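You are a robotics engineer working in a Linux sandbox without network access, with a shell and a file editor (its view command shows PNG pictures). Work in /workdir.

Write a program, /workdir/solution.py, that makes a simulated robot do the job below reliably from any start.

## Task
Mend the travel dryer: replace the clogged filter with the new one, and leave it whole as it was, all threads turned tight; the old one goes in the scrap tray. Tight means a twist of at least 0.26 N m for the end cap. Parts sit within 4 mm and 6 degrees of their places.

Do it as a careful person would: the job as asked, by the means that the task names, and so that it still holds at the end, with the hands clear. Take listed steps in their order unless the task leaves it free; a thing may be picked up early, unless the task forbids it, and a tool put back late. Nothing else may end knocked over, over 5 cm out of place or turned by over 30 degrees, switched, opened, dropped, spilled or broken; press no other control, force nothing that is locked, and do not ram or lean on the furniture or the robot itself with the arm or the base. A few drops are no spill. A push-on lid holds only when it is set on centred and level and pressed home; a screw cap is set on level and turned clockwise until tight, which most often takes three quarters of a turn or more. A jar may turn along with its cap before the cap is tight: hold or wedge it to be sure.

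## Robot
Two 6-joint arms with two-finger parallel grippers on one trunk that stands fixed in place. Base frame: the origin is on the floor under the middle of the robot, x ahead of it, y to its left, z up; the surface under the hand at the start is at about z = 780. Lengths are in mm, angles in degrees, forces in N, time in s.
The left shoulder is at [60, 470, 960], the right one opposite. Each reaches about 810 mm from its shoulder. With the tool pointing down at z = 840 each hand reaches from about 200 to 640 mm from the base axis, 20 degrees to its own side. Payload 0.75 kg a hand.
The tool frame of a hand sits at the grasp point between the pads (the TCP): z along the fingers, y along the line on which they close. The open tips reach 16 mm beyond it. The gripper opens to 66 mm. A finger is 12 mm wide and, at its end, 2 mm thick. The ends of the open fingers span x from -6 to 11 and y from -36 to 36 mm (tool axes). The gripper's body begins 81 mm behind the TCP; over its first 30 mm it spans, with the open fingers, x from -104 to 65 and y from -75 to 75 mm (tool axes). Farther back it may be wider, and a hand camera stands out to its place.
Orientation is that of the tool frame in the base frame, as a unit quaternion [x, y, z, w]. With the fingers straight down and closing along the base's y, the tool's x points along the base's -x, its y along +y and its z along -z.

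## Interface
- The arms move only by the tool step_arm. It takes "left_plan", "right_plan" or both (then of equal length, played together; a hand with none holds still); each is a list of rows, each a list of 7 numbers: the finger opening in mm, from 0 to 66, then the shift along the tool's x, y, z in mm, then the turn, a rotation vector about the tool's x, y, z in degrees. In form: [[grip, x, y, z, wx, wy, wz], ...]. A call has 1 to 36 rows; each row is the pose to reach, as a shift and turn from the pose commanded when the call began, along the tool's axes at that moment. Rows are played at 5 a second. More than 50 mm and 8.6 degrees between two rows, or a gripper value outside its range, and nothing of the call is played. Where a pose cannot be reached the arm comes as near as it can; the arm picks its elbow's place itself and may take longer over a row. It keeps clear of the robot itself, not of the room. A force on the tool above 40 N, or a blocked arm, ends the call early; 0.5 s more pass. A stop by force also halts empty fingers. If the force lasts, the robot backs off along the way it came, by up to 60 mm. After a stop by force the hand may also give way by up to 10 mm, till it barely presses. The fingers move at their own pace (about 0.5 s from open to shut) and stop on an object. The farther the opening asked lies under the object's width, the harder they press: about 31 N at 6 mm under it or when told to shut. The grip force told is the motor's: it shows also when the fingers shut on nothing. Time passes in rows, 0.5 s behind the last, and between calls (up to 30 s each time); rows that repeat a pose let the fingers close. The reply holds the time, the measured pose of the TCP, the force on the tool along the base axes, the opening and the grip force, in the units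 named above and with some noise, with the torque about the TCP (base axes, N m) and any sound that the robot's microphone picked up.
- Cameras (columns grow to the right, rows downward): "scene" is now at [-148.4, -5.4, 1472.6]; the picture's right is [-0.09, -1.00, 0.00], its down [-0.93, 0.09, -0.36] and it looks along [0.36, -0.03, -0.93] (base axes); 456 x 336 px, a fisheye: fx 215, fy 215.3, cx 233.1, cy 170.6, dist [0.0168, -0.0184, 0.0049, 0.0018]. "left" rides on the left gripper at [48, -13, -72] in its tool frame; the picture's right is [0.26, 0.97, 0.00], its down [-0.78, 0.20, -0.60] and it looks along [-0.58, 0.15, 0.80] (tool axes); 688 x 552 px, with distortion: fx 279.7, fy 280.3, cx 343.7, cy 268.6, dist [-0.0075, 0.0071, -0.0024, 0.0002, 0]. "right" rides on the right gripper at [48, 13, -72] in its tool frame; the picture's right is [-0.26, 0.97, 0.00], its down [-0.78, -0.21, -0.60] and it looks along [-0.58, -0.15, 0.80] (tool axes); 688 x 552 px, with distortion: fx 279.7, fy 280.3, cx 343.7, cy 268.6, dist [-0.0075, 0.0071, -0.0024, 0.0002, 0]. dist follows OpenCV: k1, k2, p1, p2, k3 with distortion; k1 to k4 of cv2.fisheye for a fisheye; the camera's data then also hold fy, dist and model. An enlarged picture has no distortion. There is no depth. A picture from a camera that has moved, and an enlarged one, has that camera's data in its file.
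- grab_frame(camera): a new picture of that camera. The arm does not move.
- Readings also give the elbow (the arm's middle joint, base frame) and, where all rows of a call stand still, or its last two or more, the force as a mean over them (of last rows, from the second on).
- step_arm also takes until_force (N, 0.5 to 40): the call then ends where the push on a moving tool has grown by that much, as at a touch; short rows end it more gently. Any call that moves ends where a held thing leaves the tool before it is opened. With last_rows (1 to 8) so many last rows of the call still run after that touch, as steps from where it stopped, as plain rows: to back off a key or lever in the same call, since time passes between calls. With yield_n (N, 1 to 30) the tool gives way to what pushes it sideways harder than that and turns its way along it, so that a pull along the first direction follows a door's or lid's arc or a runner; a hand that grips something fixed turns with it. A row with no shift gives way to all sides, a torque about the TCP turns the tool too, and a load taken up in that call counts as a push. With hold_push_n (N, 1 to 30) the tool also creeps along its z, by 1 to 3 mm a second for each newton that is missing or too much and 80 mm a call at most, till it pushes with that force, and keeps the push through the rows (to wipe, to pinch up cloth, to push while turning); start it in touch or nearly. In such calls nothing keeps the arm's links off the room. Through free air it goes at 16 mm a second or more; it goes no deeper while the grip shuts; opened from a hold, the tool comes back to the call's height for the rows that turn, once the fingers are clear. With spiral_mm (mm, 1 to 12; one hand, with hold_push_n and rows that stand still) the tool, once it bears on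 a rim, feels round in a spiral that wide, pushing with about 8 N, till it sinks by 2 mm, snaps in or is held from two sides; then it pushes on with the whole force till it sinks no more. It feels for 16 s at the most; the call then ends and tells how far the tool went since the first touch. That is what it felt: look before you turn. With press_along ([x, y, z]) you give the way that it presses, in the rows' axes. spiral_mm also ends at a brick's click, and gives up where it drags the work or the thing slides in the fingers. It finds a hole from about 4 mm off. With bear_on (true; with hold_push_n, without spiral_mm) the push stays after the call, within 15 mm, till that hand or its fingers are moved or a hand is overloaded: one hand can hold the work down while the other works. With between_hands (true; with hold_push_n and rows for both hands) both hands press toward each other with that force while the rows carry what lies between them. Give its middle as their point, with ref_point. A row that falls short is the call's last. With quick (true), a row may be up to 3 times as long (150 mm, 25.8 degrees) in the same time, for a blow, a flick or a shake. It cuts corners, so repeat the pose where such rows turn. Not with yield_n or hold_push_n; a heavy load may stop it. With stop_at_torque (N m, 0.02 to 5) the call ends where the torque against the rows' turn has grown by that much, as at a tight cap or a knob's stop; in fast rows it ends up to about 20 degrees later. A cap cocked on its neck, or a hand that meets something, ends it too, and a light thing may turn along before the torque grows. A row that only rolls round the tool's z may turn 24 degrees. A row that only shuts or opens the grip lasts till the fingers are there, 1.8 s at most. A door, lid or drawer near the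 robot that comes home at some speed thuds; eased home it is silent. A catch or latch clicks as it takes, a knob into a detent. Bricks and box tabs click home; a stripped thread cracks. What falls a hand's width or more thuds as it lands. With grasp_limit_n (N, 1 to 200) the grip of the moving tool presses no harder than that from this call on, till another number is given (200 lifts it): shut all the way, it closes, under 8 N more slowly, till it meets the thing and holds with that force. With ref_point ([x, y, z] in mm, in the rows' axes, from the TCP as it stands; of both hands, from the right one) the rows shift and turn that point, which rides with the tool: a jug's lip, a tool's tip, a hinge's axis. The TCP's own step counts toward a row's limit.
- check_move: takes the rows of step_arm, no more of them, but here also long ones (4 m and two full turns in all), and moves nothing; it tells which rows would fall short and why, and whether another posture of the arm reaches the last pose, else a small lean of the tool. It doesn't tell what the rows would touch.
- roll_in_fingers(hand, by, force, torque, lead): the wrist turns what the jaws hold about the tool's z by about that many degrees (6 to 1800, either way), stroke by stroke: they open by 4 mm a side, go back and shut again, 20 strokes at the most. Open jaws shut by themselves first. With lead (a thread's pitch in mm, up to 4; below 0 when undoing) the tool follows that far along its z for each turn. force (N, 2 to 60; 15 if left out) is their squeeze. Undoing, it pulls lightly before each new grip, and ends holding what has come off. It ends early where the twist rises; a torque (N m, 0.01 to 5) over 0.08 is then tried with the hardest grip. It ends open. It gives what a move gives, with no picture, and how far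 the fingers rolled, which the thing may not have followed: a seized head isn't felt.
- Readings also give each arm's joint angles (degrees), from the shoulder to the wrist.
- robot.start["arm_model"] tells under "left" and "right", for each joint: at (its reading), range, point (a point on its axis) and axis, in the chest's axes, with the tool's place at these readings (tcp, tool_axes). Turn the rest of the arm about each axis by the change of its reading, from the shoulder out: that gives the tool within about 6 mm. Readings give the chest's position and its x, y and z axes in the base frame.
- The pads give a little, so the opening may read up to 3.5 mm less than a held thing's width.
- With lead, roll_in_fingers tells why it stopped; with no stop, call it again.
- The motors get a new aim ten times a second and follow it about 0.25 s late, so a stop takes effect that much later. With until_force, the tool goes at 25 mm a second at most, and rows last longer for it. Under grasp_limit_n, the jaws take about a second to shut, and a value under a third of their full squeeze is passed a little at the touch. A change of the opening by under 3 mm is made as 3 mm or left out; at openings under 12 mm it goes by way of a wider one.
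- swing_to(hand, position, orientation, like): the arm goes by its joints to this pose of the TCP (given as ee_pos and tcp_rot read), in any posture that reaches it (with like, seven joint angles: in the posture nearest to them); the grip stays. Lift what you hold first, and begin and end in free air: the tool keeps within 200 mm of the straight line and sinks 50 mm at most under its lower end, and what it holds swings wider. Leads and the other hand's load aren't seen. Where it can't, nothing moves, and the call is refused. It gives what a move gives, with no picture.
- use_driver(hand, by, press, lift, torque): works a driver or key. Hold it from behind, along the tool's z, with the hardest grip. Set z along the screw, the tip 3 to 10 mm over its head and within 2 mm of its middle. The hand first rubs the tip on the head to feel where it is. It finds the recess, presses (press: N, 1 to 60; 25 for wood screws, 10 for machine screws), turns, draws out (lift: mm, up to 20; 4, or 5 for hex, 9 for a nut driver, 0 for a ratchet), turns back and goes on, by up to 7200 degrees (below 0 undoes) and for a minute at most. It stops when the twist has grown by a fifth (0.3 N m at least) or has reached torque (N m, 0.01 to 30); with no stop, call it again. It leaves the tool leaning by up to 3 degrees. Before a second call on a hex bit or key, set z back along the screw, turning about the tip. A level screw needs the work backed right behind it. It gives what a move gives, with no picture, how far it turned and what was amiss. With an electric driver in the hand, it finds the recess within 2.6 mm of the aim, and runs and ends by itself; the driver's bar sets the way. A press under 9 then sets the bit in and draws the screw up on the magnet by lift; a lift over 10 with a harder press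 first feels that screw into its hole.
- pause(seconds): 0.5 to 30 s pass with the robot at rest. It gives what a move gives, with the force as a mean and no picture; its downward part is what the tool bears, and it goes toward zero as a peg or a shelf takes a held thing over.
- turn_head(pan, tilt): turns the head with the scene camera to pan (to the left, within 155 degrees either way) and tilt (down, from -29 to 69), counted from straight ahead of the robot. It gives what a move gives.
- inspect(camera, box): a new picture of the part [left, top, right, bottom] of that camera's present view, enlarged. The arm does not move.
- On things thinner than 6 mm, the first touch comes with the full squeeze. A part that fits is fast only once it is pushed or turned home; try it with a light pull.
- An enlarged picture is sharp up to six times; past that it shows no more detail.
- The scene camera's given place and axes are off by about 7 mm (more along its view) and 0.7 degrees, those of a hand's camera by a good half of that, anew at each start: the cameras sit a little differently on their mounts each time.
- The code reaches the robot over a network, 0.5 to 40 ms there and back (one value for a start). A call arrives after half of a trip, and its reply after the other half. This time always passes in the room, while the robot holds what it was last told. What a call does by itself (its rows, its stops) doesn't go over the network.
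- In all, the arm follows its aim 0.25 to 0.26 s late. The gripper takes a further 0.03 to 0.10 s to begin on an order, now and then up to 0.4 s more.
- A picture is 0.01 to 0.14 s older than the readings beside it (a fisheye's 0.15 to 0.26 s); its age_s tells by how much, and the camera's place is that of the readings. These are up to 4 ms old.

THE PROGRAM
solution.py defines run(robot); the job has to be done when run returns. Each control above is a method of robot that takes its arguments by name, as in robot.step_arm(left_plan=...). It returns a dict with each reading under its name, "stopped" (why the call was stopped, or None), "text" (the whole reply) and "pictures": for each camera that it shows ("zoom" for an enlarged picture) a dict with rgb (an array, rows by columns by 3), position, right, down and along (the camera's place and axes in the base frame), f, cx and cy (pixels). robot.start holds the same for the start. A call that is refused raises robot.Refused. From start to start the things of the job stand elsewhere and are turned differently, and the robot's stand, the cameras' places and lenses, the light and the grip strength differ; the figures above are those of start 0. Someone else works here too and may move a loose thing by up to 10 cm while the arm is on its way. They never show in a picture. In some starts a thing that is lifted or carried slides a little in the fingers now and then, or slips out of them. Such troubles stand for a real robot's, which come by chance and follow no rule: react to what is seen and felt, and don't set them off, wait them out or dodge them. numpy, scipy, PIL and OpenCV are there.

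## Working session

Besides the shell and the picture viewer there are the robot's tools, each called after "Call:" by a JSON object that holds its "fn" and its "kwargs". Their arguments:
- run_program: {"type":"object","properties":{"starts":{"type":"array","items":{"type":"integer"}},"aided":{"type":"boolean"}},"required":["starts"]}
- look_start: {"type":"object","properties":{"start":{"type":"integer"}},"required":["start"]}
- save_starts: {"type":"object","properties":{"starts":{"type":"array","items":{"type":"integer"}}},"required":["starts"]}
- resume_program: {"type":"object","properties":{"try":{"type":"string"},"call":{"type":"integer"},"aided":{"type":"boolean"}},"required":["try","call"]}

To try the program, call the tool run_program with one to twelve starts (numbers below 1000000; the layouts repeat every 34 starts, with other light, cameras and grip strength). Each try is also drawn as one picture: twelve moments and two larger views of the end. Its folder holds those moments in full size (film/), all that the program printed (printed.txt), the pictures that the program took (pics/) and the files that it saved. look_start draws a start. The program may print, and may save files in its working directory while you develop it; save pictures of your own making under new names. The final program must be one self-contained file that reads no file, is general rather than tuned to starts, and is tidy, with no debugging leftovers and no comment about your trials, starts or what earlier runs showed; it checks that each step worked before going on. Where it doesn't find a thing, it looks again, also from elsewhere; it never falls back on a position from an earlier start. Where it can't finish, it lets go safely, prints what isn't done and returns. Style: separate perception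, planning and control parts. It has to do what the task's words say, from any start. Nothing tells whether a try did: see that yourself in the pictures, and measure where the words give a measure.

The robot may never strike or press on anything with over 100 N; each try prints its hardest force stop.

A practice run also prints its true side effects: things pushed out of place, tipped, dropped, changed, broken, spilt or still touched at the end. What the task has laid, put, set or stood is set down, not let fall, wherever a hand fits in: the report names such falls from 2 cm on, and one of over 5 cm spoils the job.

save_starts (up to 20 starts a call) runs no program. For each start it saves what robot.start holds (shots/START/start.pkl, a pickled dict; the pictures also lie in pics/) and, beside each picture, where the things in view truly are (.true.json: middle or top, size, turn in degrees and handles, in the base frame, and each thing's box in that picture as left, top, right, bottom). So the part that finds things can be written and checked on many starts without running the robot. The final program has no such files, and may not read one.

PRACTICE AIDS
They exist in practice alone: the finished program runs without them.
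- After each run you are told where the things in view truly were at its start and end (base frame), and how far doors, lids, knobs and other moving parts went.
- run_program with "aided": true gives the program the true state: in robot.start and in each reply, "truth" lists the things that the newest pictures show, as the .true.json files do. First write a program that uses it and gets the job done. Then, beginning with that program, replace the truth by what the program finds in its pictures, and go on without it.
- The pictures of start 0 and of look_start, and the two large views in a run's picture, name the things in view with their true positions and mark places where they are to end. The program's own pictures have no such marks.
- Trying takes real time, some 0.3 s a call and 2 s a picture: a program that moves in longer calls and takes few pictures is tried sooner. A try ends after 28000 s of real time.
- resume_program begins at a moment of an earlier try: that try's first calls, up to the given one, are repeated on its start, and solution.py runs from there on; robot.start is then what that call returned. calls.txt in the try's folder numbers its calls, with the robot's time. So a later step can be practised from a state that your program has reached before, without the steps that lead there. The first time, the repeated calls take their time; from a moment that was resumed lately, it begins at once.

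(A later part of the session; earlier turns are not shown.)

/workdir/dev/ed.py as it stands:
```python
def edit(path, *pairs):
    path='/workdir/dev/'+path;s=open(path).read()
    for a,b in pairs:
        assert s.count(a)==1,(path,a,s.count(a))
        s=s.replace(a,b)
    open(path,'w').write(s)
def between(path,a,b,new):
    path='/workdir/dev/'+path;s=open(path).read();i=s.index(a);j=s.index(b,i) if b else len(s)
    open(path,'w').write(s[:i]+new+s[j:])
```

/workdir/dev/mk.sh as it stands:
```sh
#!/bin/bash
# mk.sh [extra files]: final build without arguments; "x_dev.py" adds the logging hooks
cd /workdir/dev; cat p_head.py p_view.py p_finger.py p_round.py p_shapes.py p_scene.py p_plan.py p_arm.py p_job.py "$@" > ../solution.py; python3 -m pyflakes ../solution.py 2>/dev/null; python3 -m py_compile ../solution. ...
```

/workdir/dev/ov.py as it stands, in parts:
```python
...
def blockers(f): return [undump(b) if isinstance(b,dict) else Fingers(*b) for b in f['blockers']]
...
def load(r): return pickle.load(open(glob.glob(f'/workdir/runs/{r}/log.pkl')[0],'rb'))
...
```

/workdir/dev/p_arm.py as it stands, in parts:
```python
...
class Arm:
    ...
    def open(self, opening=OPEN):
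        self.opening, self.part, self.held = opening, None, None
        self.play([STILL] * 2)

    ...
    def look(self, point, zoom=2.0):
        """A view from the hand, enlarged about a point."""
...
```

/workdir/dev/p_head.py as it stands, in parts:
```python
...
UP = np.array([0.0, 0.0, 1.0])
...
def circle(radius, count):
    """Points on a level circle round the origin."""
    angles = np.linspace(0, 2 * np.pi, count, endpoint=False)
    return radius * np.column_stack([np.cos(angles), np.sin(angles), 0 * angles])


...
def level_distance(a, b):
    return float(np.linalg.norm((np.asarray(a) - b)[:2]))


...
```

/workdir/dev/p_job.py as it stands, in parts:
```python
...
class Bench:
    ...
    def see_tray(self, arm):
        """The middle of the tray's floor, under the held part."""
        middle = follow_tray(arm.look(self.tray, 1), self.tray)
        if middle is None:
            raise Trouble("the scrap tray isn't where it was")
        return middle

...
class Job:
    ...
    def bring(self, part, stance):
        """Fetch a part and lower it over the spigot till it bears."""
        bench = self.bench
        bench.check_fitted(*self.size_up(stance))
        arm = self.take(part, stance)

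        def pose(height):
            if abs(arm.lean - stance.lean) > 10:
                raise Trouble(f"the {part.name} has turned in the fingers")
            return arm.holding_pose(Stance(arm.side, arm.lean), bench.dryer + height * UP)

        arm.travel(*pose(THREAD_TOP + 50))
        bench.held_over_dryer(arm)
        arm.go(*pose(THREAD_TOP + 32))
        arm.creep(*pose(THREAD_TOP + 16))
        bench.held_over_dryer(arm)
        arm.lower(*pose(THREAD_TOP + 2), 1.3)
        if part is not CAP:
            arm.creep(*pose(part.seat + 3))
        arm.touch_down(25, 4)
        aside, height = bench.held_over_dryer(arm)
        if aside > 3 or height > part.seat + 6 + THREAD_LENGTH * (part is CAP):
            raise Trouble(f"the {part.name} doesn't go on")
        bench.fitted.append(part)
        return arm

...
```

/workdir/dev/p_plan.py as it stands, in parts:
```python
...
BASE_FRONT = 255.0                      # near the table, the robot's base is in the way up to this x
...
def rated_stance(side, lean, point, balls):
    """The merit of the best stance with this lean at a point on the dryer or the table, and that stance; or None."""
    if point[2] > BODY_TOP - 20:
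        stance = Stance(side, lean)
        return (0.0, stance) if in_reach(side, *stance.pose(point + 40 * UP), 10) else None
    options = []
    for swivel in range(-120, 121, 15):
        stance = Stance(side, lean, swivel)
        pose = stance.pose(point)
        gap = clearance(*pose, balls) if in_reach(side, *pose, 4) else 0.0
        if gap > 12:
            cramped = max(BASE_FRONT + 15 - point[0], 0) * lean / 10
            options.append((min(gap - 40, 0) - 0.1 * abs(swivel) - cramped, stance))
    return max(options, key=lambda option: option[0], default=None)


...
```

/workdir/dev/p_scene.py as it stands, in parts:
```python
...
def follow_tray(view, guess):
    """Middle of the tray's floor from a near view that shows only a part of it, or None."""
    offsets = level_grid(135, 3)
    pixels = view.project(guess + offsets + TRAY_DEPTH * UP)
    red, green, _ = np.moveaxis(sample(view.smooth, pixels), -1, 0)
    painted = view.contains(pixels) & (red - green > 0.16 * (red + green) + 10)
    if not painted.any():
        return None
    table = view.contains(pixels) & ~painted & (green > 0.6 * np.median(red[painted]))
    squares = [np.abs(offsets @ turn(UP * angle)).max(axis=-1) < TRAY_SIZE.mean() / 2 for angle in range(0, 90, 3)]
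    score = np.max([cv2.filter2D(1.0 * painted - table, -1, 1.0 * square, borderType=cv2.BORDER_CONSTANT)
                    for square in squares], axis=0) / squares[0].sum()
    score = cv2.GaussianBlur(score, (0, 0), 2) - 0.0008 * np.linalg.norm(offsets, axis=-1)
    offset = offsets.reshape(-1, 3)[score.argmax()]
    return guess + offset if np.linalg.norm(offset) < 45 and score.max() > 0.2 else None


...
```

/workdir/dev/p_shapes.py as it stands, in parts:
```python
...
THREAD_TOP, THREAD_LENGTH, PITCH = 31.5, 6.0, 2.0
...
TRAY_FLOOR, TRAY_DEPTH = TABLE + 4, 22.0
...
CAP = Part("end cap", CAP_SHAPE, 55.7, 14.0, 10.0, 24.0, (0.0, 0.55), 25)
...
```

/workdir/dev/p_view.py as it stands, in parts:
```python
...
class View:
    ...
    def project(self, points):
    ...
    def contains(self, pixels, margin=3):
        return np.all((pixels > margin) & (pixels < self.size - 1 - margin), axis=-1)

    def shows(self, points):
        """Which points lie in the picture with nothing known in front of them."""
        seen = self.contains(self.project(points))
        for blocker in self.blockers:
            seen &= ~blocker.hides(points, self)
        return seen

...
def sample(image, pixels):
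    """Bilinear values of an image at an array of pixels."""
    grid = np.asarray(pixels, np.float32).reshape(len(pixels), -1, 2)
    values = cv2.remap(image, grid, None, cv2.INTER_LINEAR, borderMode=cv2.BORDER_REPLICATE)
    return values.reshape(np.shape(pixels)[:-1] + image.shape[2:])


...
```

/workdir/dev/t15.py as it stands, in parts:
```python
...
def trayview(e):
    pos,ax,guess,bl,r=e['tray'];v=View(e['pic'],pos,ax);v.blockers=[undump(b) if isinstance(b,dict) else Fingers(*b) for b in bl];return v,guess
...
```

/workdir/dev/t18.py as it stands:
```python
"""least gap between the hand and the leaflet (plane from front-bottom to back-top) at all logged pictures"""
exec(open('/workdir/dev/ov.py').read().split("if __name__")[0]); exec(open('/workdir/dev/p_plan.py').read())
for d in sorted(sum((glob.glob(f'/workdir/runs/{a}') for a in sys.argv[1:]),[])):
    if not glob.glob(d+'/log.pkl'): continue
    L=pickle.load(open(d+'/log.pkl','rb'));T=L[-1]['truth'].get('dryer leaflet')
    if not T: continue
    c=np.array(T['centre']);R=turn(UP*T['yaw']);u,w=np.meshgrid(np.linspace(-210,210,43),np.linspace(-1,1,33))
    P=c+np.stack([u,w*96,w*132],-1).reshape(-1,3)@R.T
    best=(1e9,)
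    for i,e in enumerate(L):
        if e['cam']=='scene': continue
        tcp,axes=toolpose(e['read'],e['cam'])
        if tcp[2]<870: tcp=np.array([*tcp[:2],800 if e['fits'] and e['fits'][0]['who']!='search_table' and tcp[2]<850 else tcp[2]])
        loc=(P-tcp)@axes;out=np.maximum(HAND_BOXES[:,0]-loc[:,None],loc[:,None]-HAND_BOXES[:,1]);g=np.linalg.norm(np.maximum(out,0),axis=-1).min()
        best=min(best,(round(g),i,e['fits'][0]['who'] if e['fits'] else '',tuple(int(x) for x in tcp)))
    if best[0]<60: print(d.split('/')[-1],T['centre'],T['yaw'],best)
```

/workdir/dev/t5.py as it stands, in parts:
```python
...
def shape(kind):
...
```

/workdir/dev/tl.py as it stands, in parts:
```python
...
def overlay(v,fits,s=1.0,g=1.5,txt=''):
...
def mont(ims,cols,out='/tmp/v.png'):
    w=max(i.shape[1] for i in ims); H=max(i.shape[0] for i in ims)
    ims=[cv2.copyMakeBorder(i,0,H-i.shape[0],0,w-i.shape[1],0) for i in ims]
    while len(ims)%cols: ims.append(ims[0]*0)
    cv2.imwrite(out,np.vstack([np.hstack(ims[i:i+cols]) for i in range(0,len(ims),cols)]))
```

```bash
cd /workdir && python3 dev/sum.py '038_*' | cut -c1-200; python3 dev/t18.py '038_*'; grep -n -B14 -A1 "RAISED" runs/038_start102/dev.txt | sed 's/cap\[[^ ]* //; s/old\[[^ ]* //' | cut -c1-175; grep -h -A3 follow_tray runs/038_start123/dev.txt | cut -c1-170
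```

```text
038_start102 r0/155 r0/155 on: (0.2,-0.2) (0.4,-0.5) (0.2,30.2) Mz 0.42 F11@412 q: sear0.80 size0.48 on0.62 drye0.34 cap0.65 held0.58 part0.55 off? T tt 1
      211 RAISED bring Trouble("the new filter doesn't go on") cap[466,-311,788]/-66/0 cov[289,-165,792]/-45/0 old[318,-292,795]/-93/0 new[340,-11,939]/-106/5 dry[361,-69,873]/-70/1
      308 ! right hand out of reach, approached as far as the arm can: row 1 (row 1: the arm would meet the robot's body; short by 3.0 m
      309 ! right hand out of reach, approached as far as the arm can: row 1 (row 1: the arm would meet the robot's body; short by 3.0 m
      310 ! right hand out of reach, approached as far as the arm can: row 1 (row 1: the arm would meet the robot's body; short by 3.0 m
      313 ! right hand out of reach, approached as far as the arm can: row 1 (row 1: the arm would meet the robot's body; short by 3.0 m
      314 ! right hand out of reach, approached as far as the arm can: row 1 (row 1: the arm would meet the robot's body; short by 3.0 m
      315 RAISED take Trouble("the fingers don't get round the mesh cover") cap[466,-311,788]/-66/0 cov[289,-165,792]/-45/0 old[318,-292,795]/-93/0 new[341,-13,931]/-152/0 dry[361,-71,872]/-71/0
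038_start113 r0/155 r0/155 on: (0.6,0.1) (1.2,-0.6) (1.3,30.5) Mz 0.5 F9@196 q: sear0.77 size0.48 on0.60 drye0.29 cap0.69 held0.53 part0.59 off? T tt 1
038_start122 r0/155 r0/155 on: (0.9,-0.1) (0.8,-0.7) (0.3,29.5) Mz 0.44 F11@ 53 q: sear0.83 size0.50 on0.69 drye0.40 cap0.70 held0.70 part0.69 off? T tt 1
038_start123 r0/155 r0/155 on: (0.3,0.2) (1.2,-0.5) (0.3,30.4) Mz 0.56 F9@320 q: sear0.82 size0.61 on0.68 drye0.38 cap0.68 held0.72 part0.66 off? T tt 1
038_start124 r0/155 r0/155 on: (0.3,0.5) (1.7,-0.4) (0.2,29.4) Mz 0.48 F11@116 q: sear0.73 size0.48 on0.59 drye0.39 cap0.68 held0.64 part0.10 off? T tt 1
      224 RAISED take Trouble("the mesh cover isn't where it was") cap[453,-335,788]/-46/0 cov[430,15,792]/-59/0 old[324,-290,795]/-76/0 new[292,-49,931]/-83/0 dry[331,-95,872]/-50/0
038_start127 l12/60 l12/60 on: (0.9,-0.1) (0.9,-0.6) (0.2,30.7) Mz 0.46 F11@402 q: sear0.82 size0.56 on0.66 drye0.46 cap0.66 held0.58 part0.54 off? FT tt 1
038_start102 [605.0, -74.0, 913.0] -77.0 (41, 69, 'see_part', (468, -306, 800))
038_start113 [633.0, -95.0, 913.0] -73.0 (44, 21, 'see_part', (491, -191, 800))
038_start122 [662.0, -86.0, 913.0] -70.0 (36, 39, 'see_part', (540, -212, 800))
038_start123 [643.0, -122.0, 913.0] -96.0 (42, 47, 'see_part', (440, -234, 800))
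038_start124 [640.0, -98.0, 913.0] -101.0 (37, 54, 'see_part', (454, -334, 800))
129-192    #33 see_held q0.84 [ 341.5  -13.8 1006.6] d [-0.1 -0.2 -0.1] tilt [-0.4 -0.2] tool [ 5.3  0.3 22.8] [-0.2 19.6]
130-192    #33 see_dryer q0.63 [340.7 -12.4 920.4] d [-1.3 -1.   0.3] tilt [0.1 0.1] tool [ 36.3   0.6 103.2] [-0.2 20.1]
131-192   over [ 1.5 86.2] cov[
132-197   creep True err [0.3 0.3 0.4] 0.2 l t285 [339.5  -9.9 991.2] F [0.7, -1.6, 1.0] M [0.1, 0.06, -0.01] w 44.3 13.6 sw-0
133-198    #34 see_held q0.83 [340.8 -12.1 967.9] d [-0.2  0.1 -0. ] tilt [-0.1  0.3] tool [ 5.4  0.2 22.8] [-0.1 19.7]
134-198    #34 see_dryer q0.71 [340.8 -12.3 920.6] d [0.1 0.2 0.6] tilt [0.1 0. ] tool [21.1  0.4 67.4] [-0.4 19.7]
135-198   over [ 0.3 47.4] cov[
136-202   creep True err [-0.3 -0.1  0.4] 0.2 l t290 [339.1 -10.3 977.2] F [0.2, 0.5, 0.9] M [0.04, 0.09, 0.02] w 44.3 13.8 sw0
137-209   creep True err [ 0.1  3.1 -5.6] 0.9 l t296 [339.5  -7.1 940.7] F [0.3, -1.4, 1.7] M [-0.09, -0.09, -0.01] w 43.9 12.6 sw0
138-210    ! stopped in row 4 (left hand): the force on the tool changed by as much as was asked; the commanded pose now lies on the row's line, as far along as the tool got
139-210   touch_down 25.0 4.0 l t297 [338.7  -6.4 938.6] F [-0.7, 1.0, -0.8] M [-0.05, -0.06, -0.01] w 43.6 12.2 sw0 
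140-211    #35 see_held q0.58 [342.5 -11.1 926.2] d [ 2.6 -2.9 10.9] tilt [ 4.  -2.7] tool [-1.7  0.9 13.6] [-4.7 20.7]
141-211    #35 see_dryer q0.63 [340.4  -9.8 919.9] d [-0.5  2.5 -0.1] tilt [-0.8 -0.1] tool [ 2.4 -0.2 18.9] [ 0.  17.9]
142-211   over [2.8 6.4] cov[
143:211   RAISED bring Trouble("the new filter doesn't go on") cov[289,-165,792]/-45/0 new[340,-11,939]/-106/5 dry[361,-69,873]/-70/1
144-220 creep True err [ 0.   0.3 -0.5] 0.1 l t306 [338.7  -6.1 969.4] F [0.7, -0.9, -2.3] M [-0.1, -0.06, -0.01] w 43.6 12.3 sw0
--
191-291   #50 sizeup_dryer q0.57 [337.9  -4.6 926.1] d [-2.9  7.6  6.1] tilt [0.4 0.8] tool [ 13.2   7.1 112.6] [-1.1 35.7]
192-291   tilt [-0.1  2.5  0. ]
193-291   #50 see_on q0.65 [337.8  -3.7 925.9] d [-0.1  0.8 -0.2] tilt [0.4 0.7] tool [ 12.9   9.1 113.1] [-1.9 35.7]
194-291   > take mesh cover Stance(side='right', lean=35, swivel=-30)
195-294    #51 see_part q0.80 [ 274.4 -149.2  780.8] d [-14.4  10.3   0.7] tilt [0.4 2. ] tool [55.  11.1 70. ] [-0.6 37.3]
196-297    #52 see_part q0.79 [ 274.2 -149.   781. ] d [-0.1  0.2  0.2] tilt [0.6 2.2] tool [50.7 -1.3 75.8] [-1.  37.4]
197-302    creep True err [-0.6 -0.7  0.4] 0.3 r t412 [ 269.6 -152.1  828.8] F [-0.8, -0.4, 1.3] M [0.0, -0.06, -0.07] w 65.9 0.1 sw-30
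198-303    #53 see_part q0.85 [ 273.  -150.6  778.9] d [-1.3 -1.6 -2.2] tilt [0.3 2.8] tool [25.5 -0.  43.1] [-1.8 37.2]
199-308     ! right hand out of reach, approached as far as the arm can: row 1 (row 1: the arm would meet the robot's body; short by 3.0 mm and 0.0 degrees)
200-309     ! right hand out of reach, approached as far as the arm can: row 1 (row 1: the arm would meet the robot's body; short by 3.0 mm and 0.0 degrees)
201-310     ! right hand out of reach, approached as far as the arm can: row 1 (row 1: the arm would meet the robot's body; short by 3.0 mm and 0.0 degrees)
202-313     ! right hand out of reach, approached as far as the arm can: row 1 (row 1: the arm would meet the robot's body; short by 3.0 mm and 0.0 degrees)
203-314     ! right hand out of reach, approached as far as the arm can: row 1 (row 1: the arm would meet the robot's body; short by 3.0 mm and 0.0 degrees)
204-315    creep False err [-0.5 -0.2  6.8] 0.2 r t422 [ 268.6 -153.2  809. ] F [0.6, 0.5, 1.2] M [-0.01, 0.02, -0.01] w 65.9 0.0 sw-30
205:315    RAISED take Trouble("the fingers don't get round the mesh cover") cov[289,-165,792]/-45/0 new[341,-13,931]/-152/0 dry[361,-71,872]/-71/0
206-315 > survey
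156  #27 follow_tray [ 309.6 -263.   784. ] [ 288.6 -287.   784. ]
156  > set_down right Stance(side='right', lean=14.583151072481547, swivel=0) [ 288.6 -287.   784. ]
159    ! stopped in row 7 (right hand): the force on the tool changed by as much as was asked; the commanded pose now lies on the row's line, as far along as the tool got
160    ! stopped in row 3 (right hand): the force on the tool changed by as much as was asked; the commanded pose now lies on the row's line, as far along as the tool got
```

```bash
cd /workdir && cat dev/t15.py; python3 dev/t15.py '038_*' '03[67]_*' 2>&1 | tail -14
```

```text
"""tray pictures with the found rectangle's middle"""
exec(open('/workdir/dev/ov.py').read().split("if __name__")[0])
def trayview(e):
    pos,ax,guess,bl,r=e['tray'];v=View(e['pic'],pos,ax);v.blockers=[undump(b) if isinstance(b,dict) else Fingers(*b) for b in bl];return v,guess
if __name__=='__main__':
    ims=[]
    for a in sys.argv[1:]:
        r,i=a.split(':');e=load(r)[int(i)];v,g=trayview(e);m=follow_tray(v,g);print(a,g,m)
        im=overlay(v,[],s=.6,txt=a)
        for p,c in ((g,(255,255,0)),(m,(0,255,0))):
            if p is not None: cv2.circle(im,tuple(int(x) for x in v.project(p)*.6),4,c,-1)
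        ims.append(im)
    mont(ims,3)
Traceback (most recent call last):
  File "/workdir/dev/t15.py", line 8, in <module>
    r,i=a.split(':');e=load(r)[int(i)];v,g=trayview(e);m=follow_tray(v,g);print(a,g,m)
    ^^^
ValueError: not enough values to unpack (expected 2, got 1)
```

```bash
cd /workdir && cat > dev/t23.py <<'EOF'
exec(open('/workdir/dev/t15.py').read().split("if __name__=='__main__':")[0])
C=[]
for d in sorted(sum((glob.glob(f'/workdir/runs/{a}') for a in sys.argv[2:]),[])):
    if not glob.glob(d+'/log.pkl'): continue
    L=pickle.load(open(d+'/log.pkl','rb'))
    for i,e in enumerate(L):
        if 'tray' in e:
            # the hand's own error, from the fit of the filter after its release
            t=np.array(L[-1]['truth']['scrap tray']['centre'][:2]);n=L[i+1];f=n['fits'][0] if n['fits'] else None
            if not f or f['who']!='see_part': continue
            t=t+f['fit']['origin'][:2]-n['truth']['clogged filter']['centre'][:2];C.append((d.split('/')[-1],e,t))
pickle.dump(C,open('/tmp/trays.pkl','wb'))
R=[]
for n,e,t in C:
    v,g=trayview(e);m=follow_tray(v,g);R.append((level_distance(m[:2],t),n,v,g,m,t));print(n,'guess',(g[:2]-t).round(),'found',(m[:2]-t).round(),end=' | ')
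ims=[]
for _,n,v,g,m,t in sorted(R,key=lambda r:-r[0])[:int(sys.argv[1])]:
    im=overlay(v,[],s=.6,txt=n)
    for p,c in ((g,(255,255,0)),(m,(0,255,0)),(np.append(t,784),(255,0,255))): cv2.circle(im,tuple(int(x) for x in v.project(p)*.6),4,c,-1)
    ims.append(im)
mont(ims,3)
EOF
python3 dev/t23.py 6 '03[24678]_*'
```

```text
032_start25 guess [-3. 10.] found [-6.  1.] | 032_start26 guess [ 4. -2.] found [-2. -5.] | 032_start27 guess [-3. -3.] found [-3. -0.] | 032_start28 guess [  7. -13.] found [-2. -4.] | 034_start25 guess [-3. 11.] found [-3. -1.] | 034_start29 guess [-8. -6.] found [-5.  3.] | 034_start30 guess [-4. -2.] found [-7.  7.] | 034_start31 guess [-0.  5.] found [-6. -4.] | 034_start32 guess [ 3. -0.] found [-0.  3.] | 034_start33 guess [-4.  3.] found [-4.  6.] | 038_start102 guess [-4.  2.] found [-4. -1.] | 038_start113 guess [-3. -3.] found [-0. -0.] | 038_start122 guess [-2. -0.] found [-5. -3.] | 038_start123 guess [-7.  6.] found [-28. -18.] | 038_start124 guess [-4.  1.] found [-4. -2.] | 038_start127 guess [-3.  6.] found [-6.  3.] | 
```

View /tmp/v.png

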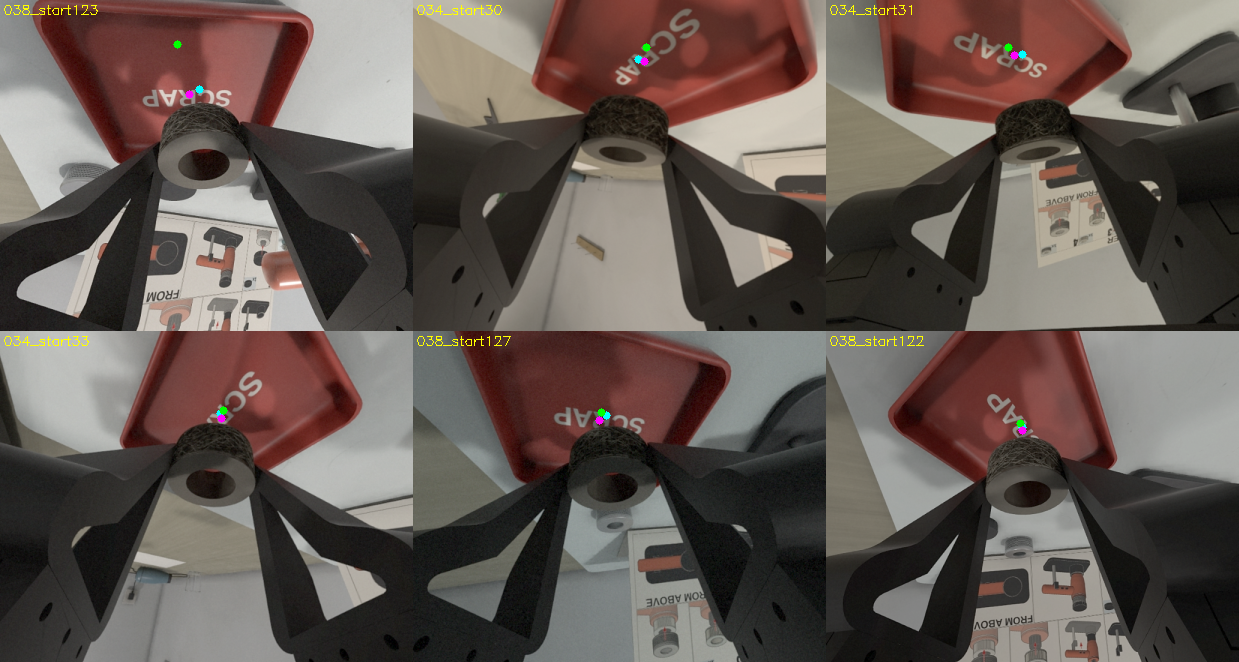

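```bash
cd /workdir && cat > /tmp/e.py <<'EOF'
exec(open('/workdir/dev/ed.py').read())
edit('p_scene.py',('''    pixels = view.project(guess + offsets + TRAY_DEPTH * UP)
    red, green, _ = np.moveaxis(sample(view.smooth, pixels), -1, 0)
    painted = view.contains(pixels) & (red - green''','''    points = guess + offsets + TRAY_DEPTH * UP
    seen = view.shows(points.reshape(-1, 3)).reshape(points.shape[:2])
    red, green, _ = np.moveaxis(sample(view.smooth, view.project(points)), -1, 0)
    painted = seen & (red - green'''),
('table = view.contains(pixels) & ~painted','table = seen & ~painted'))
edit('p_job.py',('''        middle = follow_tray(arm.look(self.tray, 1), self.tray)
''','''        view = arm.look(self.tray, 1)
        view.blockers.append(arm.carried)
        middle = follow_tray(view, self.tray)
'''),
('''        if aside > 3 or height > part.seat + 6 + THREAD_LENGTH * (part is CAP):
''','''        if aside > 3.5 or height > part.seat + THREAD_LENGTH + (6 if part is CAP else 3):
'''))
edit('p_plan.py',('max(BASE_FRONT + 15 - point[0], 0) * lean / 10','max(BASE_FRONT + 15 + lean - point[0], 0) * lean / 10'))
s=open('/workdir/dev/t23.py').read()
s=s.replace("C.append((d.split","e['tray'][3].append(L[i-1]['fits'][0]['fit']);C.append((d.split")
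open('/workdir/dev/t23.py','w').write(s)
EOF
python3 /tmp/e.py; python3 dev/t23.py 3 '03[24678]_*'
```

```text
032_start25 guess [-3. 10.] found [-3.  1.] | 032_start26 guess [ 4. -2.] found [ 1. -2.] | 032_start27 guess [-3. -3.] found [-3. -0.] | 032_start28 guess [  7. -13.] found [-2. -4.] | 034_start25 guess [-3. 11.] found [-3. -1.] | 034_start29 guess [-8. -6.] found [-5.  3.] | 034_start30 guess [-4. -2.] found [-7.  7.] | 034_start31 guess [-0.  5.] found [-6. -4.] | 034_start32 guess [ 3. -0.] found [ 3. -0.] | 034_start33 guess [-4.  3.] found [-1.  3.] | 038_start102 guess [-4.  2.] found [-1. -1.] | 038_start113 guess [-3. -3.] found [-0. -0.] | 038_start122 guess [-2. -0.] found [-2. -3.] | 038_start123 guess [-7.  6.] found [-4. -6.] | 038_start124 guess [-4.  1.] found [-1. -2.] | 038_start127 guess [-3.  6.] found [-3.  3.] | 
```

```bash
cd /workdir && cat > /tmp/e.py <<'EOF'
exec(open('/workdir/dev/ed.py').read())
edit('p_job.py',('''        if aside > 3.5 or height > part.seat + THREAD_LENGTH + (6 if part is CAP else 3):
''','''        if aside > 3 or height - part.seat > (THREAD_LENGTH + 6 if part is CAP else 9):
'''))
EOF
python3 /tmp/e.py; dev/mk.sh; (python3 dev/t21.py 0 > /tmp/b0.txt 2>&1 & python3 dev/t21.py 1 > /tmp/b1.txt 2>&1; wait); sort -n /tmp/b0.txt /tmp/b1.txt | grep -E "^\[|\(2[0-9][0-9],|Error|'" | cut -c1-130; dev/mk.sh x_dev.py
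```

```text
0 r0/-45(465,-324)g43 r19/30(289,-164)g22 r20/-30(318,-292)g87 l20/0(347,134)g47 0 5s
[  0. 425.   1. 425.]
[  4. 425.   2. 425.]
2 l0/0(288,350)g100 l19/0(448,254)g100 r20/-30(318,-222)g79 l15/0(316,223)g49 0 5s
8 l0/0(315,425)g100 l19/-30(299,169)g44 l25/60(319,-94)g39 l15/0(348,291)g55 0 4s
13 l0/0(288,328)g100 l19/-30(400,328)g100 r20/-30(303,-231)g57 l20/-15(323,192)g56 0 5s
17 l0/0(280,353)g100 l19/-30(392,385)g100 r20/-30(307,-206)g43 l15/0(337,229)g79 0 5s
18 l0/0(297,391)g100 l19/0(473,295)g76 l20/15(307,-128)g46 l15/0(329,252)g40 1 ('m', 551, 272) 5s
20 r0/0(492,-281)g56 r19/-15(540,-201)g36 r15/0(321,-283)g39 l20/0(298,128)g43 0 6s
22 r0/45(459,-346)g25 r19/0(443,69)g60 r15/0(330,-292)g47 l20/0(311,130)g74 4 ('e', 525, -342) ('e', 499, -327) 6s
23 l0/0(289,305)g100 l19/0(481,193)g66 r15/0(294,-253)g62 l20/0(349,181)g50 1 ('m', 573, 210) 5s
26 l0/0(283,302)g100 l19/0(443,190)g57 r15/0(323,-245)g37 l20/-15(312,176)g60 1 ('m', 529, 147) 5s
28 l0/0(309,426)g100 l19/0(421,266)g87 r30/30(307,-137)g44 l15/-15(292,281)g51 0 5s
29 l0/0(300,412)g100 l19/0(460,300)g89 l20/0(291,-120)g77 l15/0(328,283)g52 0 5s
33 l0/0(313,403)g100 l19/0(425,275)g84 l20/0(329,-115)g61 l10/0(284,274)g59 0 5s
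```

Call:
{"fn": "run_program", "kwargs": {"starts": [137,138,139,141,142,144,145,146,148,150], "aided": true}}

```text
start 137: the program ran to its end; ended at 613 s after 407 calls; force stops 0; side effects: none; picture: runs/039_start137/film.png
truly, at the start (base frame, mm): dryer stand middle [402.0, -8.0, 838.0], turned -52.0 degrees; cordless travel dryer middle [414.0, -24.0, 872.0], turned -52.0 degrees; new filter middle [357.0, 182.0, 799.0], turned -52.0 degrees; mesh cover middle [377.0, 23.0, 932.0], turned -52.0 degrees; end cap middle [377.0, 23.0, 952.0], turned -52.0 degrees; scrap tray top [365.0, -202.0, 784.0], turned -79.0 degrees; filter board middle [357.0, 182.0, 784.0], turned -52.0 degrees; scrap tray middle [365.0, -202.0, 793.0], turned -79.0 degrees
truly, at the end (base frame, mm): dryer stand middle [402.0, -9.0, 838.0], turned -52.0 degrees; cordless travel dryer middle [414.0, -25.0, 872.0], turned -52.0 degrees; mesh cover middle [378.0, 22.0, 932.0], turned -53.0 degrees; end cap middle [377.0, 22.0, 952.0], turned -108.0 degrees; clogged filter middle [367.0, -197.0, 795.0], turned -82.0 degrees; scrap tray top [365.0, -202.0, 784.0], turned -79.0 degrees; scrap tray middle [365.0, -202.0, 793.0], turned -79.0 degrees; filter board middle [357.0, 182.0, 784.0], turned -52.0 degrees; tail comb middle [295.0, -620.0, 759.0], turned -82.0 degrees; hairbrush middle [613.0, 436.0, 796.0], turned 9.0 degrees; sideboard top drawer middle [442.0, 402.0, 640.0], slid to 0.0 (shut 0.0, open 400.0)
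truly, parts that move: sideboard top drawer slides from 0 (shut) to 400 (open) mm: 0 at the start, 0 to 0 on the way, 0 at the end; sideboard right door turns from 0 (shut) to 88 (open) degrees: 0 at the start, 0 to 0 on the way, 0 at the end
The dryer is mended.

start 138: the program ran to its end; ended at 518 s after 345 calls; force stops 0; side effects: none; picture: runs/039_start138/film.png
truly, at the start (base frame, mm): dryer stand middle [321.0, 34.0, 838.0], turned -83.0 degrees; cordless travel dryer middle [323.0, 14.0, 872.0], turned -83.0 degrees; new filter middle [316.0, 223.0, 799.0], turned -76.0 degrees; mesh cover middle [316.0, 74.0, 932.0], turned -83.0 degrees; end cap middle [316.0, 74.0, 952.0], turned -83.0 degrees; scrap tray top [319.0, -218.0, 784.0], turned -89.0 degrees; scrap tray middle [319.0, -218.0, 793.0], turned -89.0 degrees; filter board middle [316.0, 223.0, 784.0], turned -76.0 degrees
truly, at the end (base frame, mm): dryer stand middle [320.0, 34.0, 838.0], turned -83.0 degrees; cordless travel dryer middle [323.0, 14.0, 872.0], turned -84.0 degrees; new filter middle [316.0, 73.0, 931.0], turned -90.0 degrees; mesh cover middle [315.0, 73.0, 932.0], turned -83.0 degrees; end cap middle [316.0, 74.0, 952.0], turned -88.0 degrees; clogged filter middle [322.0, -217.0, 795.0], turned -132.0 degrees; scrap tray top [318.0, -218.0, 784.0], turned -89.0 degrees; filter board middle [316.0, 223.0, 784.0], turned -76.0 degrees; scrap tray middle [318.0, -218.0, 793.0], turned -89.0 degrees; tail comb middle [245.0, -570.0, 759.0], turned -82.0 degrees; hairbrush middle [563.0, 486.0, 796.0], turned 9.0 degrees; hairbrush middle [574.0, 340.0, 796.0], turned 1.0 degrees; hair clump middle [635.0, 498.0, 816.0]; hair clump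 middle [646.0, 342.0, 814.0]
The dryer is mended.

start 139: the program ran to its end; ended at 615 s after 420 calls; force stops 0; side effects: none; picture: runs/039_start139/film.png
truly, at the start (base frame, mm): dryer stand middle [455.0, -83.0, 838.0], turned -77.0 degrees; cordless travel dryer middle [459.0, -103.0, 872.0], turned -77.0 degrees; new filter middle [397.0, 121.0, 799.0], turned -114.0 degrees; mesh cover middle [446.0, -44.0, 932.0], turned -77.0 degrees; end cap middle [446.0, -44.0, 952.0], turned -77.0 degrees; scrap tray top [351.0, -303.0, 784.0], turned -89.0 degrees; scrap tray middle [351.0, -303.0, 793.0], turned -89.0 degrees; filter board middle [397.0, 121.0, 784.0], turned -114.0 degrees; dryer leaflet middle [701.0, -109.0, 913.0], turned -90.0 degrees
truly, at the end (base frame, mm): dryer stand middle [455.0, -83.0, 838.0], turned -77.0 degrees; cordless travel dryer middle [459.0, -104.0, 872.0], turned -77.0 degrees; mesh cover middle [447.0, -46.0, 932.0], turned -81.0 degrees; end cap middle [446.0, -45.0, 952.0], turned -172.0 degrees; clogged filter middle [354.0, -303.0, 795.0], turned -98.0 degrees; scrap tray top [352.0, -303.0, 784.0], turned -89.0 degrees; scrap tray middle [352.0, -303.0, 793.0], turned -89.0 degrees; filter board middle [397.0, 121.0, 784.0], turned -114.0 degrees; tail comb middle [295.0, -670.0, 759.0], turned -82.0 degrees; hairbrush middle [613.0, 386.0, 796.0], turned 9.0 degrees; sideboard top drawer middle [442.0, 353.0, 640.0], slid to 0.0 (shut 0.0, open 400.0)
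truly, parts that move: sideboard top drawer slides from 0 (shut) to 400 (open) mm: 0 at the start, 0 to 0 on the way, 0 at the end; sideboard right door turns from 0 (shut) to 88 (open) degrees: 0 at the start, 0 to 0 on the way, 0 at the end
The dryer is mended.

start 141: the program ran to its end; ended at 514 s after 361 calls; force stops 0; side effects: none; picture: runs/039_start141/film.png
truly, at the start (base frame, mm): dryer stand middle [382.0, 134.0, 838.0], turned -77.0 degrees; cordless travel dryer middle [386.0, 114.0, 872.0], turned -77.0 degrees; new filter middle [379.0, 320.0, 799.0], turned -104.0 degrees; mesh cover middle [373.0, 173.0, 932.0], turned -77.0 degrees; end cap middle [373.0, 173.0, 952.0], turned -77.0 degrees; scrap tray top [355.0, -94.0, 784.0], turned -124.0 degrees; filter board middle [379.0, 320.0, 784.0], turned -104.0 degrees; tail comb middle [295.0, -470.0, 759.0], turned -82.0 degrees; hairbrush middle [624.0, 440.0, 796.0], turned 1.0 degrees; dryer leaflet middle [651.0, 133.0, 913.0], turned -86.0 degrees; hair clump middle [696.0, 442.0, 814.0]
truly, at the end (base frame, mm): dryer stand middle [382.0, 134.0, 838.0], turned -77.0 degrees; cordless travel dryer middle [386.0, 113.0, 872.0], turned -78.0 degrees; mesh cover middle [373.0, 173.0, 932.0], turned -78.0 degrees; end cap middle [373.0, 172.0, 952.0], turned -82.0 degrees; clogged filter middle [353.0, -95.0, 795.0], turned -68.0 degrees; scrap tray top [355.0, -94.0, 784.0], turned -124.0 degrees; filter board middle [379.0, 320.0, 784.0], turned -104.0 degrees; tail comb middle [295.0, -470.0, 759.0], turned -82.0 degrees; scrap tray middle [355.0, -94.0, 793.0], turned -124.0 degrees
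truly, parts that move: sideboard top drawer slides from 0 (shut) to 400 (open) mm: 0 at the start, 0 to 0 on the way, 0 at the end; sideboard right door turns from 0 (shut) to 88 (open) degrees: 0 at the start, 0 to 0 on the way, 0 at the end; sideboard middle drawer slides from 0 (shut) to 400 (open) mm: 0 at the start, 0 to 0 on the way, 0 at the end
The dryer is mended.

start 142: the program ran to its end; ended at 950 s after 721 calls; force stops 0; side effects: none; picture: runs/039_start142/film.png
truly, at the start (base frame, mm): dryer stand middle [426.0, 126.0, 838.0], turned -107.0 degrees; cordless travel dryer middle [420.0, 106.0, 872.0], turned -107.0 degrees; new filter middle [450.0, 342.0, 799.0], turned -74.0 degrees; mesh cover middle [438.0, 164.0, 932.0], turned -107.0 degrees; end cap middle [438.0, 164.0, 952.0], turned -107.0 degrees; scrap tray top [398.0, -93.0, 784.0], turned -77.0 degrees; scrap tray middle [398.0, -93.0, 793.0], turned -77.0 degrees; filter board middle [450.0, 342.0, 784.0], turned -74.0 degrees
truly, at the end (base frame, mm): dryer stand middle [426.0, 125.0, 838.0], turned -107.0 degrees; cordless travel dryer middle [420.0, 106.0, 872.0], turned -108.0 degrees; mesh cover middle [438.0, 163.0, 932.0], turned 174.0 degrees; end cap middle [439.0, 163.0, 952.0], turned -44.0 degrees; clogged filter middle [397.0, -96.0, 795.0], turned -149.0 degrees; scrap tray top [398.0, -93.0, 784.0], turned -77.0 degrees; filter board middle [450.0, 342.0, 784.0], turned -74.0 degrees; tail comb middle [345.0, -470.0, 759.0], turned -82.0 degrees; scrap tray middle [398.0, -93.0, 793.0], turned -77.0 degrees
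truly, parts that move: sideboard top drawer slides from 0 (shut) to 400 (open) mm: 0 at the start, 0 to 0 on the way, 0 at the end; sideboard middle drawer slides from 0 (shut) to 400 (open) mm: 0 at the start, 0 to 0 on the way, 0 at the end; sideboard right door turns from 0 (shut) to 88 (open) degrees: 0 at the start, 0 to 0 on the way, 0 at the end
Trouble: the end cap doesn't come off.
Trouble: the end cap doesn't come off.
Trouble: the end cap doesn't come off.
Trouble: the end cap doesn't come off.
The dryer is mended.

start 144: the program ran to its end; ended at 513 s after 356 calls; force stops 0; side effects: none; picture: runs/039_start144/film.png
truly, at the start (base frame, mm): dryer stand middle [414.0, 105.0, 838.0], turned -123.0 degrees; cordless travel dryer middle [403.0, 88.0, 872.0], turned -123.0 degrees; new filter middle [348.0, 291.0, 799.0], turned -68.0 degrees; mesh cover middle [435.0, 139.0, 932.0], turned -123.0 degrees; end cap middle [435.0, 139.0, 952.0], turned -123.0 degrees; scrap tray top [322.0, -95.0, 784.0], turned -96.0 degrees; scrap tray middle [322.0, -95.0, 793.0], turned -96.0 degrees; filter board middle [348.0, 291.0, 784.0], turned -68.0 degrees; dryer leaflet middle [634.0, 19.0, 913.0], turned -95.0 degrees
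truly, at the end (base frame, mm): dryer stand middle [413.0, 106.0, 838.0], turned -123.0 degrees; cordless travel dryer middle [401.0, 88.0, 872.0], turned -124.0 degrees; mesh cover middle [434.0, 138.0, 932.0], turned -123.0 degrees; end cap middle [435.0, 139.0, 952.0], turned -127.0 degrees; clogged filter middle [322.0, -97.0, 795.0], turned -87.0 degrees; scrap tray top [322.0, -95.0, 784.0], turned -96.0 degrees; filter board middle [348.0, 291.0, 784.0], turned -68.0 degrees; tail comb middle [245.0, -520.0, 759.0], turned -82.0 degrees; hairbrush middle [574.0, 390.0, 796.0], turned 1.0 degrees; scrap tray middle [322.0, -95.0, 793.0], turned -96.0 degrees; hairbrush middle [563.0, 536.0, 796.0], turned 9.0 degrees; hair clump middle [646.0, 392.0, 814.0]; sideboard top drawer middle [392.0, 502.0, 640.0], slid to 0.0 (shut 0.0, open 400.0); hair clump middle [635.0, 548.0, 816.0]
truly, parts that move: sideboard top drawer slides from 0 (shut) to 400 (open) mm: 0 at the start, 0 to 0 on the way, 0 at the end
The dryer is mended.

start 145: the program ran to its end; ended at 503 s after 352 calls; force stops 0; side effects: none; picture: runs/039_start145/film.png
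truly, at the start (base frame, mm): dryer stand middle [470.0, 97.0, 838.0], turned -79.0 degrees; cordless travel dryer middle [474.0, 77.0, 872.0], turned -79.0 degrees; new filter middle [457.0, 280.0, 799.0], turned -88.0 degrees; mesh cover middle [463.0, 136.0, 932.0], turned -79.0 degrees; end cap middle [463.0, 136.0, 952.0], turned -79.0 degrees; scrap tray top [450.0, -100.0, 784.0], turned -86.0 degrees; filter board middle [457.0, 280.0, 784.0], turned -88.0 degrees; scrap tray middle [450.0, -100.0, 793.0], turned -86.0 degrees
truly, at the end (base frame, mm): dryer stand middle [470.0, 97.0, 838.0], turned -79.0 degrees; cordless travel dryer middle [474.0, 77.0, 872.0], turned -79.0 degrees; mesh cover middle [462.0, 137.0, 932.0], turned -108.0 degrees; end cap middle [463.0, 136.0, 952.0], turned -86.0 degrees; clogged filter middle [447.0, -102.0, 795.0], turned -70.0 degrees; scrap tray top [450.0, -99.0, 784.0], turned -86.0 degrees; filter board middle [457.0, 280.0, 784.0], turned -88.0 degrees; tail comb middle [395.0, -520.0, 759.0], turned -82.0 degrees; scrap tray middle [450.0, -99.0, 793.0], turned -86.0 degrees
truly, parts that move: sideboard top drawer slides from 0 (shut) to 400 (open) mm: 0 at the start, 0 to 0 on the way, 0 at the end; sideboard middle drawer slides from 0 (shut) to 400 (open) mm: 0 at the start, 0 to 0 on the way, 0 at the end; sideboard right door turns from 0 (shut) to 88 (open) degrees: 0 at the start, 0 to 0 on the way, 0 at the end
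The dryer is mended.

start 146: the program ran to its end; ended at 603 s after 392 calls; force stops 0; side effects: none; picture: runs/039_start146/film.png
truly, at the start (base frame, mm): dryer stand middle [422.0, -11.0, 838.0], turned -73.0 degrees; cordless travel dryer middle [428.0, -31.0, 872.0], turned -73.0 degrees; new filter middle [407.0, 188.0, 799.0], turned -125.0 degrees; mesh cover middle [410.0, 27.0, 932.0], turned -73.0 degrees; end cap middle [410.0, 27.0, 952.0], turned -73.0 degrees; scrap tray top [394.0, -233.0, 784.0], turned -109.0 degrees; scrap tray middle [394.0, -233.0, 793.0], turned -109.0 degrees; filter board middle [407.0, 188.0, 784.0], turned -125.0 degrees
truly, at the end (base frame, mm): dryer stand middle [422.0, -12.0, 838.0], turned -73.0 degrees; cordless travel dryer middle [428.0, -31.0, 872.0], turned -73.0 degrees; mesh cover middle [410.0, 27.0, 932.0], turned -72.0 degrees; end cap middle [411.0, 27.0, 952.0], turned -127.0 degrees; clogged filter middle [396.0, -231.0, 795.0], turned -109.0 degrees; scrap tray top [394.0, -233.0, 784.0], turned -109.0 degrees; scrap tray middle [394.0, -233.0, 793.0], turned -109.0 degrees; filter board middle [407.0, 188.0, 784.0], turned -125.0 degrees; tail comb middle [345.0, -620.0, 759.0], turned -82.0 degrees
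truly, parts that move: sideboard top drawer slides from 0 (shut) to 400 (open) mm: 0 at the start, 0 to 0 on the way, 0 at the end; sideboard middle drawer slides from 0 (shut) to 400 (open) mm: 0 at the start, 0 to 0 on the way, 0 at the end; sideboard right door turns from 0 (shut) to 88 (open) degrees: 0 at the start, 0 to 0 on the way, 0 at the end
The dryer is mended.

start 148: the program ran to its end; ended at 484 s after 338 calls; force stops 0; side effects: none; picture: runs/039_start148/film.png
truly, at the start (base frame, mm): dryer stand middle [412.0, 166.0, 838.0], turned -109.0 degrees; cordless travel dryer middle [405.0, 146.0, 872.0], turned -109.0 degrees; new filter middle [436.0, 336.0, 799.0], turned -90.0 degrees; mesh cover middle [425.0, 204.0, 932.0], turned -109.0 degrees; end cap middle [425.0, 204.0, 952.0], turned -109.0 degrees; scrap tray top [453.0, -42.0, 784.0], turned -90.0 degrees; filter board middle [436.0, 336.0, 784.0], turned -90.0 degrees; tail comb middle [345.0, -470.0, 759.0], turned -82.0 degrees
truly, at the end (base frame, mm): dryer stand middle [411.0, 166.0, 838.0], turned -109.0 degrees; cordless travel dryer middle [404.0, 146.0, 872.0], turned -109.0 degrees; mesh cover middle [422.0, 203.0, 932.0], turned -139.0 degrees; end cap middle [424.0, 203.0, 952.0], turned -117.0 degrees; clogged filter middle [457.0, -45.0, 795.0], turned -96.0 degrees; scrap tray top [453.0, -42.0, 784.0], turned -90.0 degrees; filter board middle [436.0, 336.0, 784.0], turned -90.0 degrees; tail comb middle [345.0, -470.0, 759.0], turned -82.0 degrees
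truly, parts that move: sideboard top drawer slides from 0 (shut) to 400 (open) mm: 0 at the start, 0 to 0 on the way, 0 at the end; sideboard middle drawer slides from 0 (shut) to 400 (open) mm: 0 at the start, 0 to 0 on the way, 0 at the end; sideboard right door turns from 0 (shut) to 88 (open) degrees: 0 at the start, 0 to 0 on the way, 0 at the end
The dryer is mended.

start 150: the program ran to its end; ended at 581 s after 397 calls; force stops 0; side effects: none; picture: runs/039_start150/film.png
truly, at the start (base frame, mm): dryer stand middle [401.0, 8.0, 838.0], turned -59.0 degrees; cordless travel dryer middle [412.0, -9.0, 872.0], turned -59.0 degrees; new filter middle [344.0, 181.0, 799.0], turned -94.0 degrees; mesh cover middle [380.0, 42.0, 932.0], turned -59.0 degrees; end cap middle [380.0, 42.0, 952.0], turned -59.0 degrees; scrap tray top [372.0, -239.0, 784.0], turned -99.0 degrees; filter board middle [344.0, 181.0, 784.0], turned -94.0 degrees; scrap tray middle [372.0, -239.0, 793.0], turned -99.0 degrees
truly, at the end (base frame, mm): dryer stand middle [401.0, 8.0, 838.0], turned -59.0 degrees; cordless travel dryer middle [412.0, -10.0, 872.0], turned -59.0 degrees; mesh cover middle [381.0, 43.0, 932.0], turned -63.0 degrees; end cap middle [381.0, 42.0, 952.0], turned -12.0 degrees; clogged filter middle [375.0, -237.0, 795.0], turned -125.0 degrees; scrap tray top [372.0, -239.0, 784.0], turned -99.0 degrees; scrap tray middle [372.0, -239.0, 793.0], turned -99.0 degrees; filter board middle [344.0, 181.0, 784.0], turned -94.0 degrees; tail comb middle [295.0, -620.0, 759.0], turned -82.0 degrees; hairbrush middle [613.0, 436.0, 796.0], turned 9.0 degrees; sideboard top drawer middle [442.0, 403.0, 640.0], slid to 0.0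 (shut 0.0, open 400.0)
truly, parts that move: sideboard top drawer slides from 0 (shut) to 400 (open) mm: 0 at the start, 0 to 0 on the way, 0 at the end; sideboard right door turns from 0 (shut) to 88 (open) degrees: 0 at the start, 0 to 0 on the way, 0 at the end
The dryer is mended.
```

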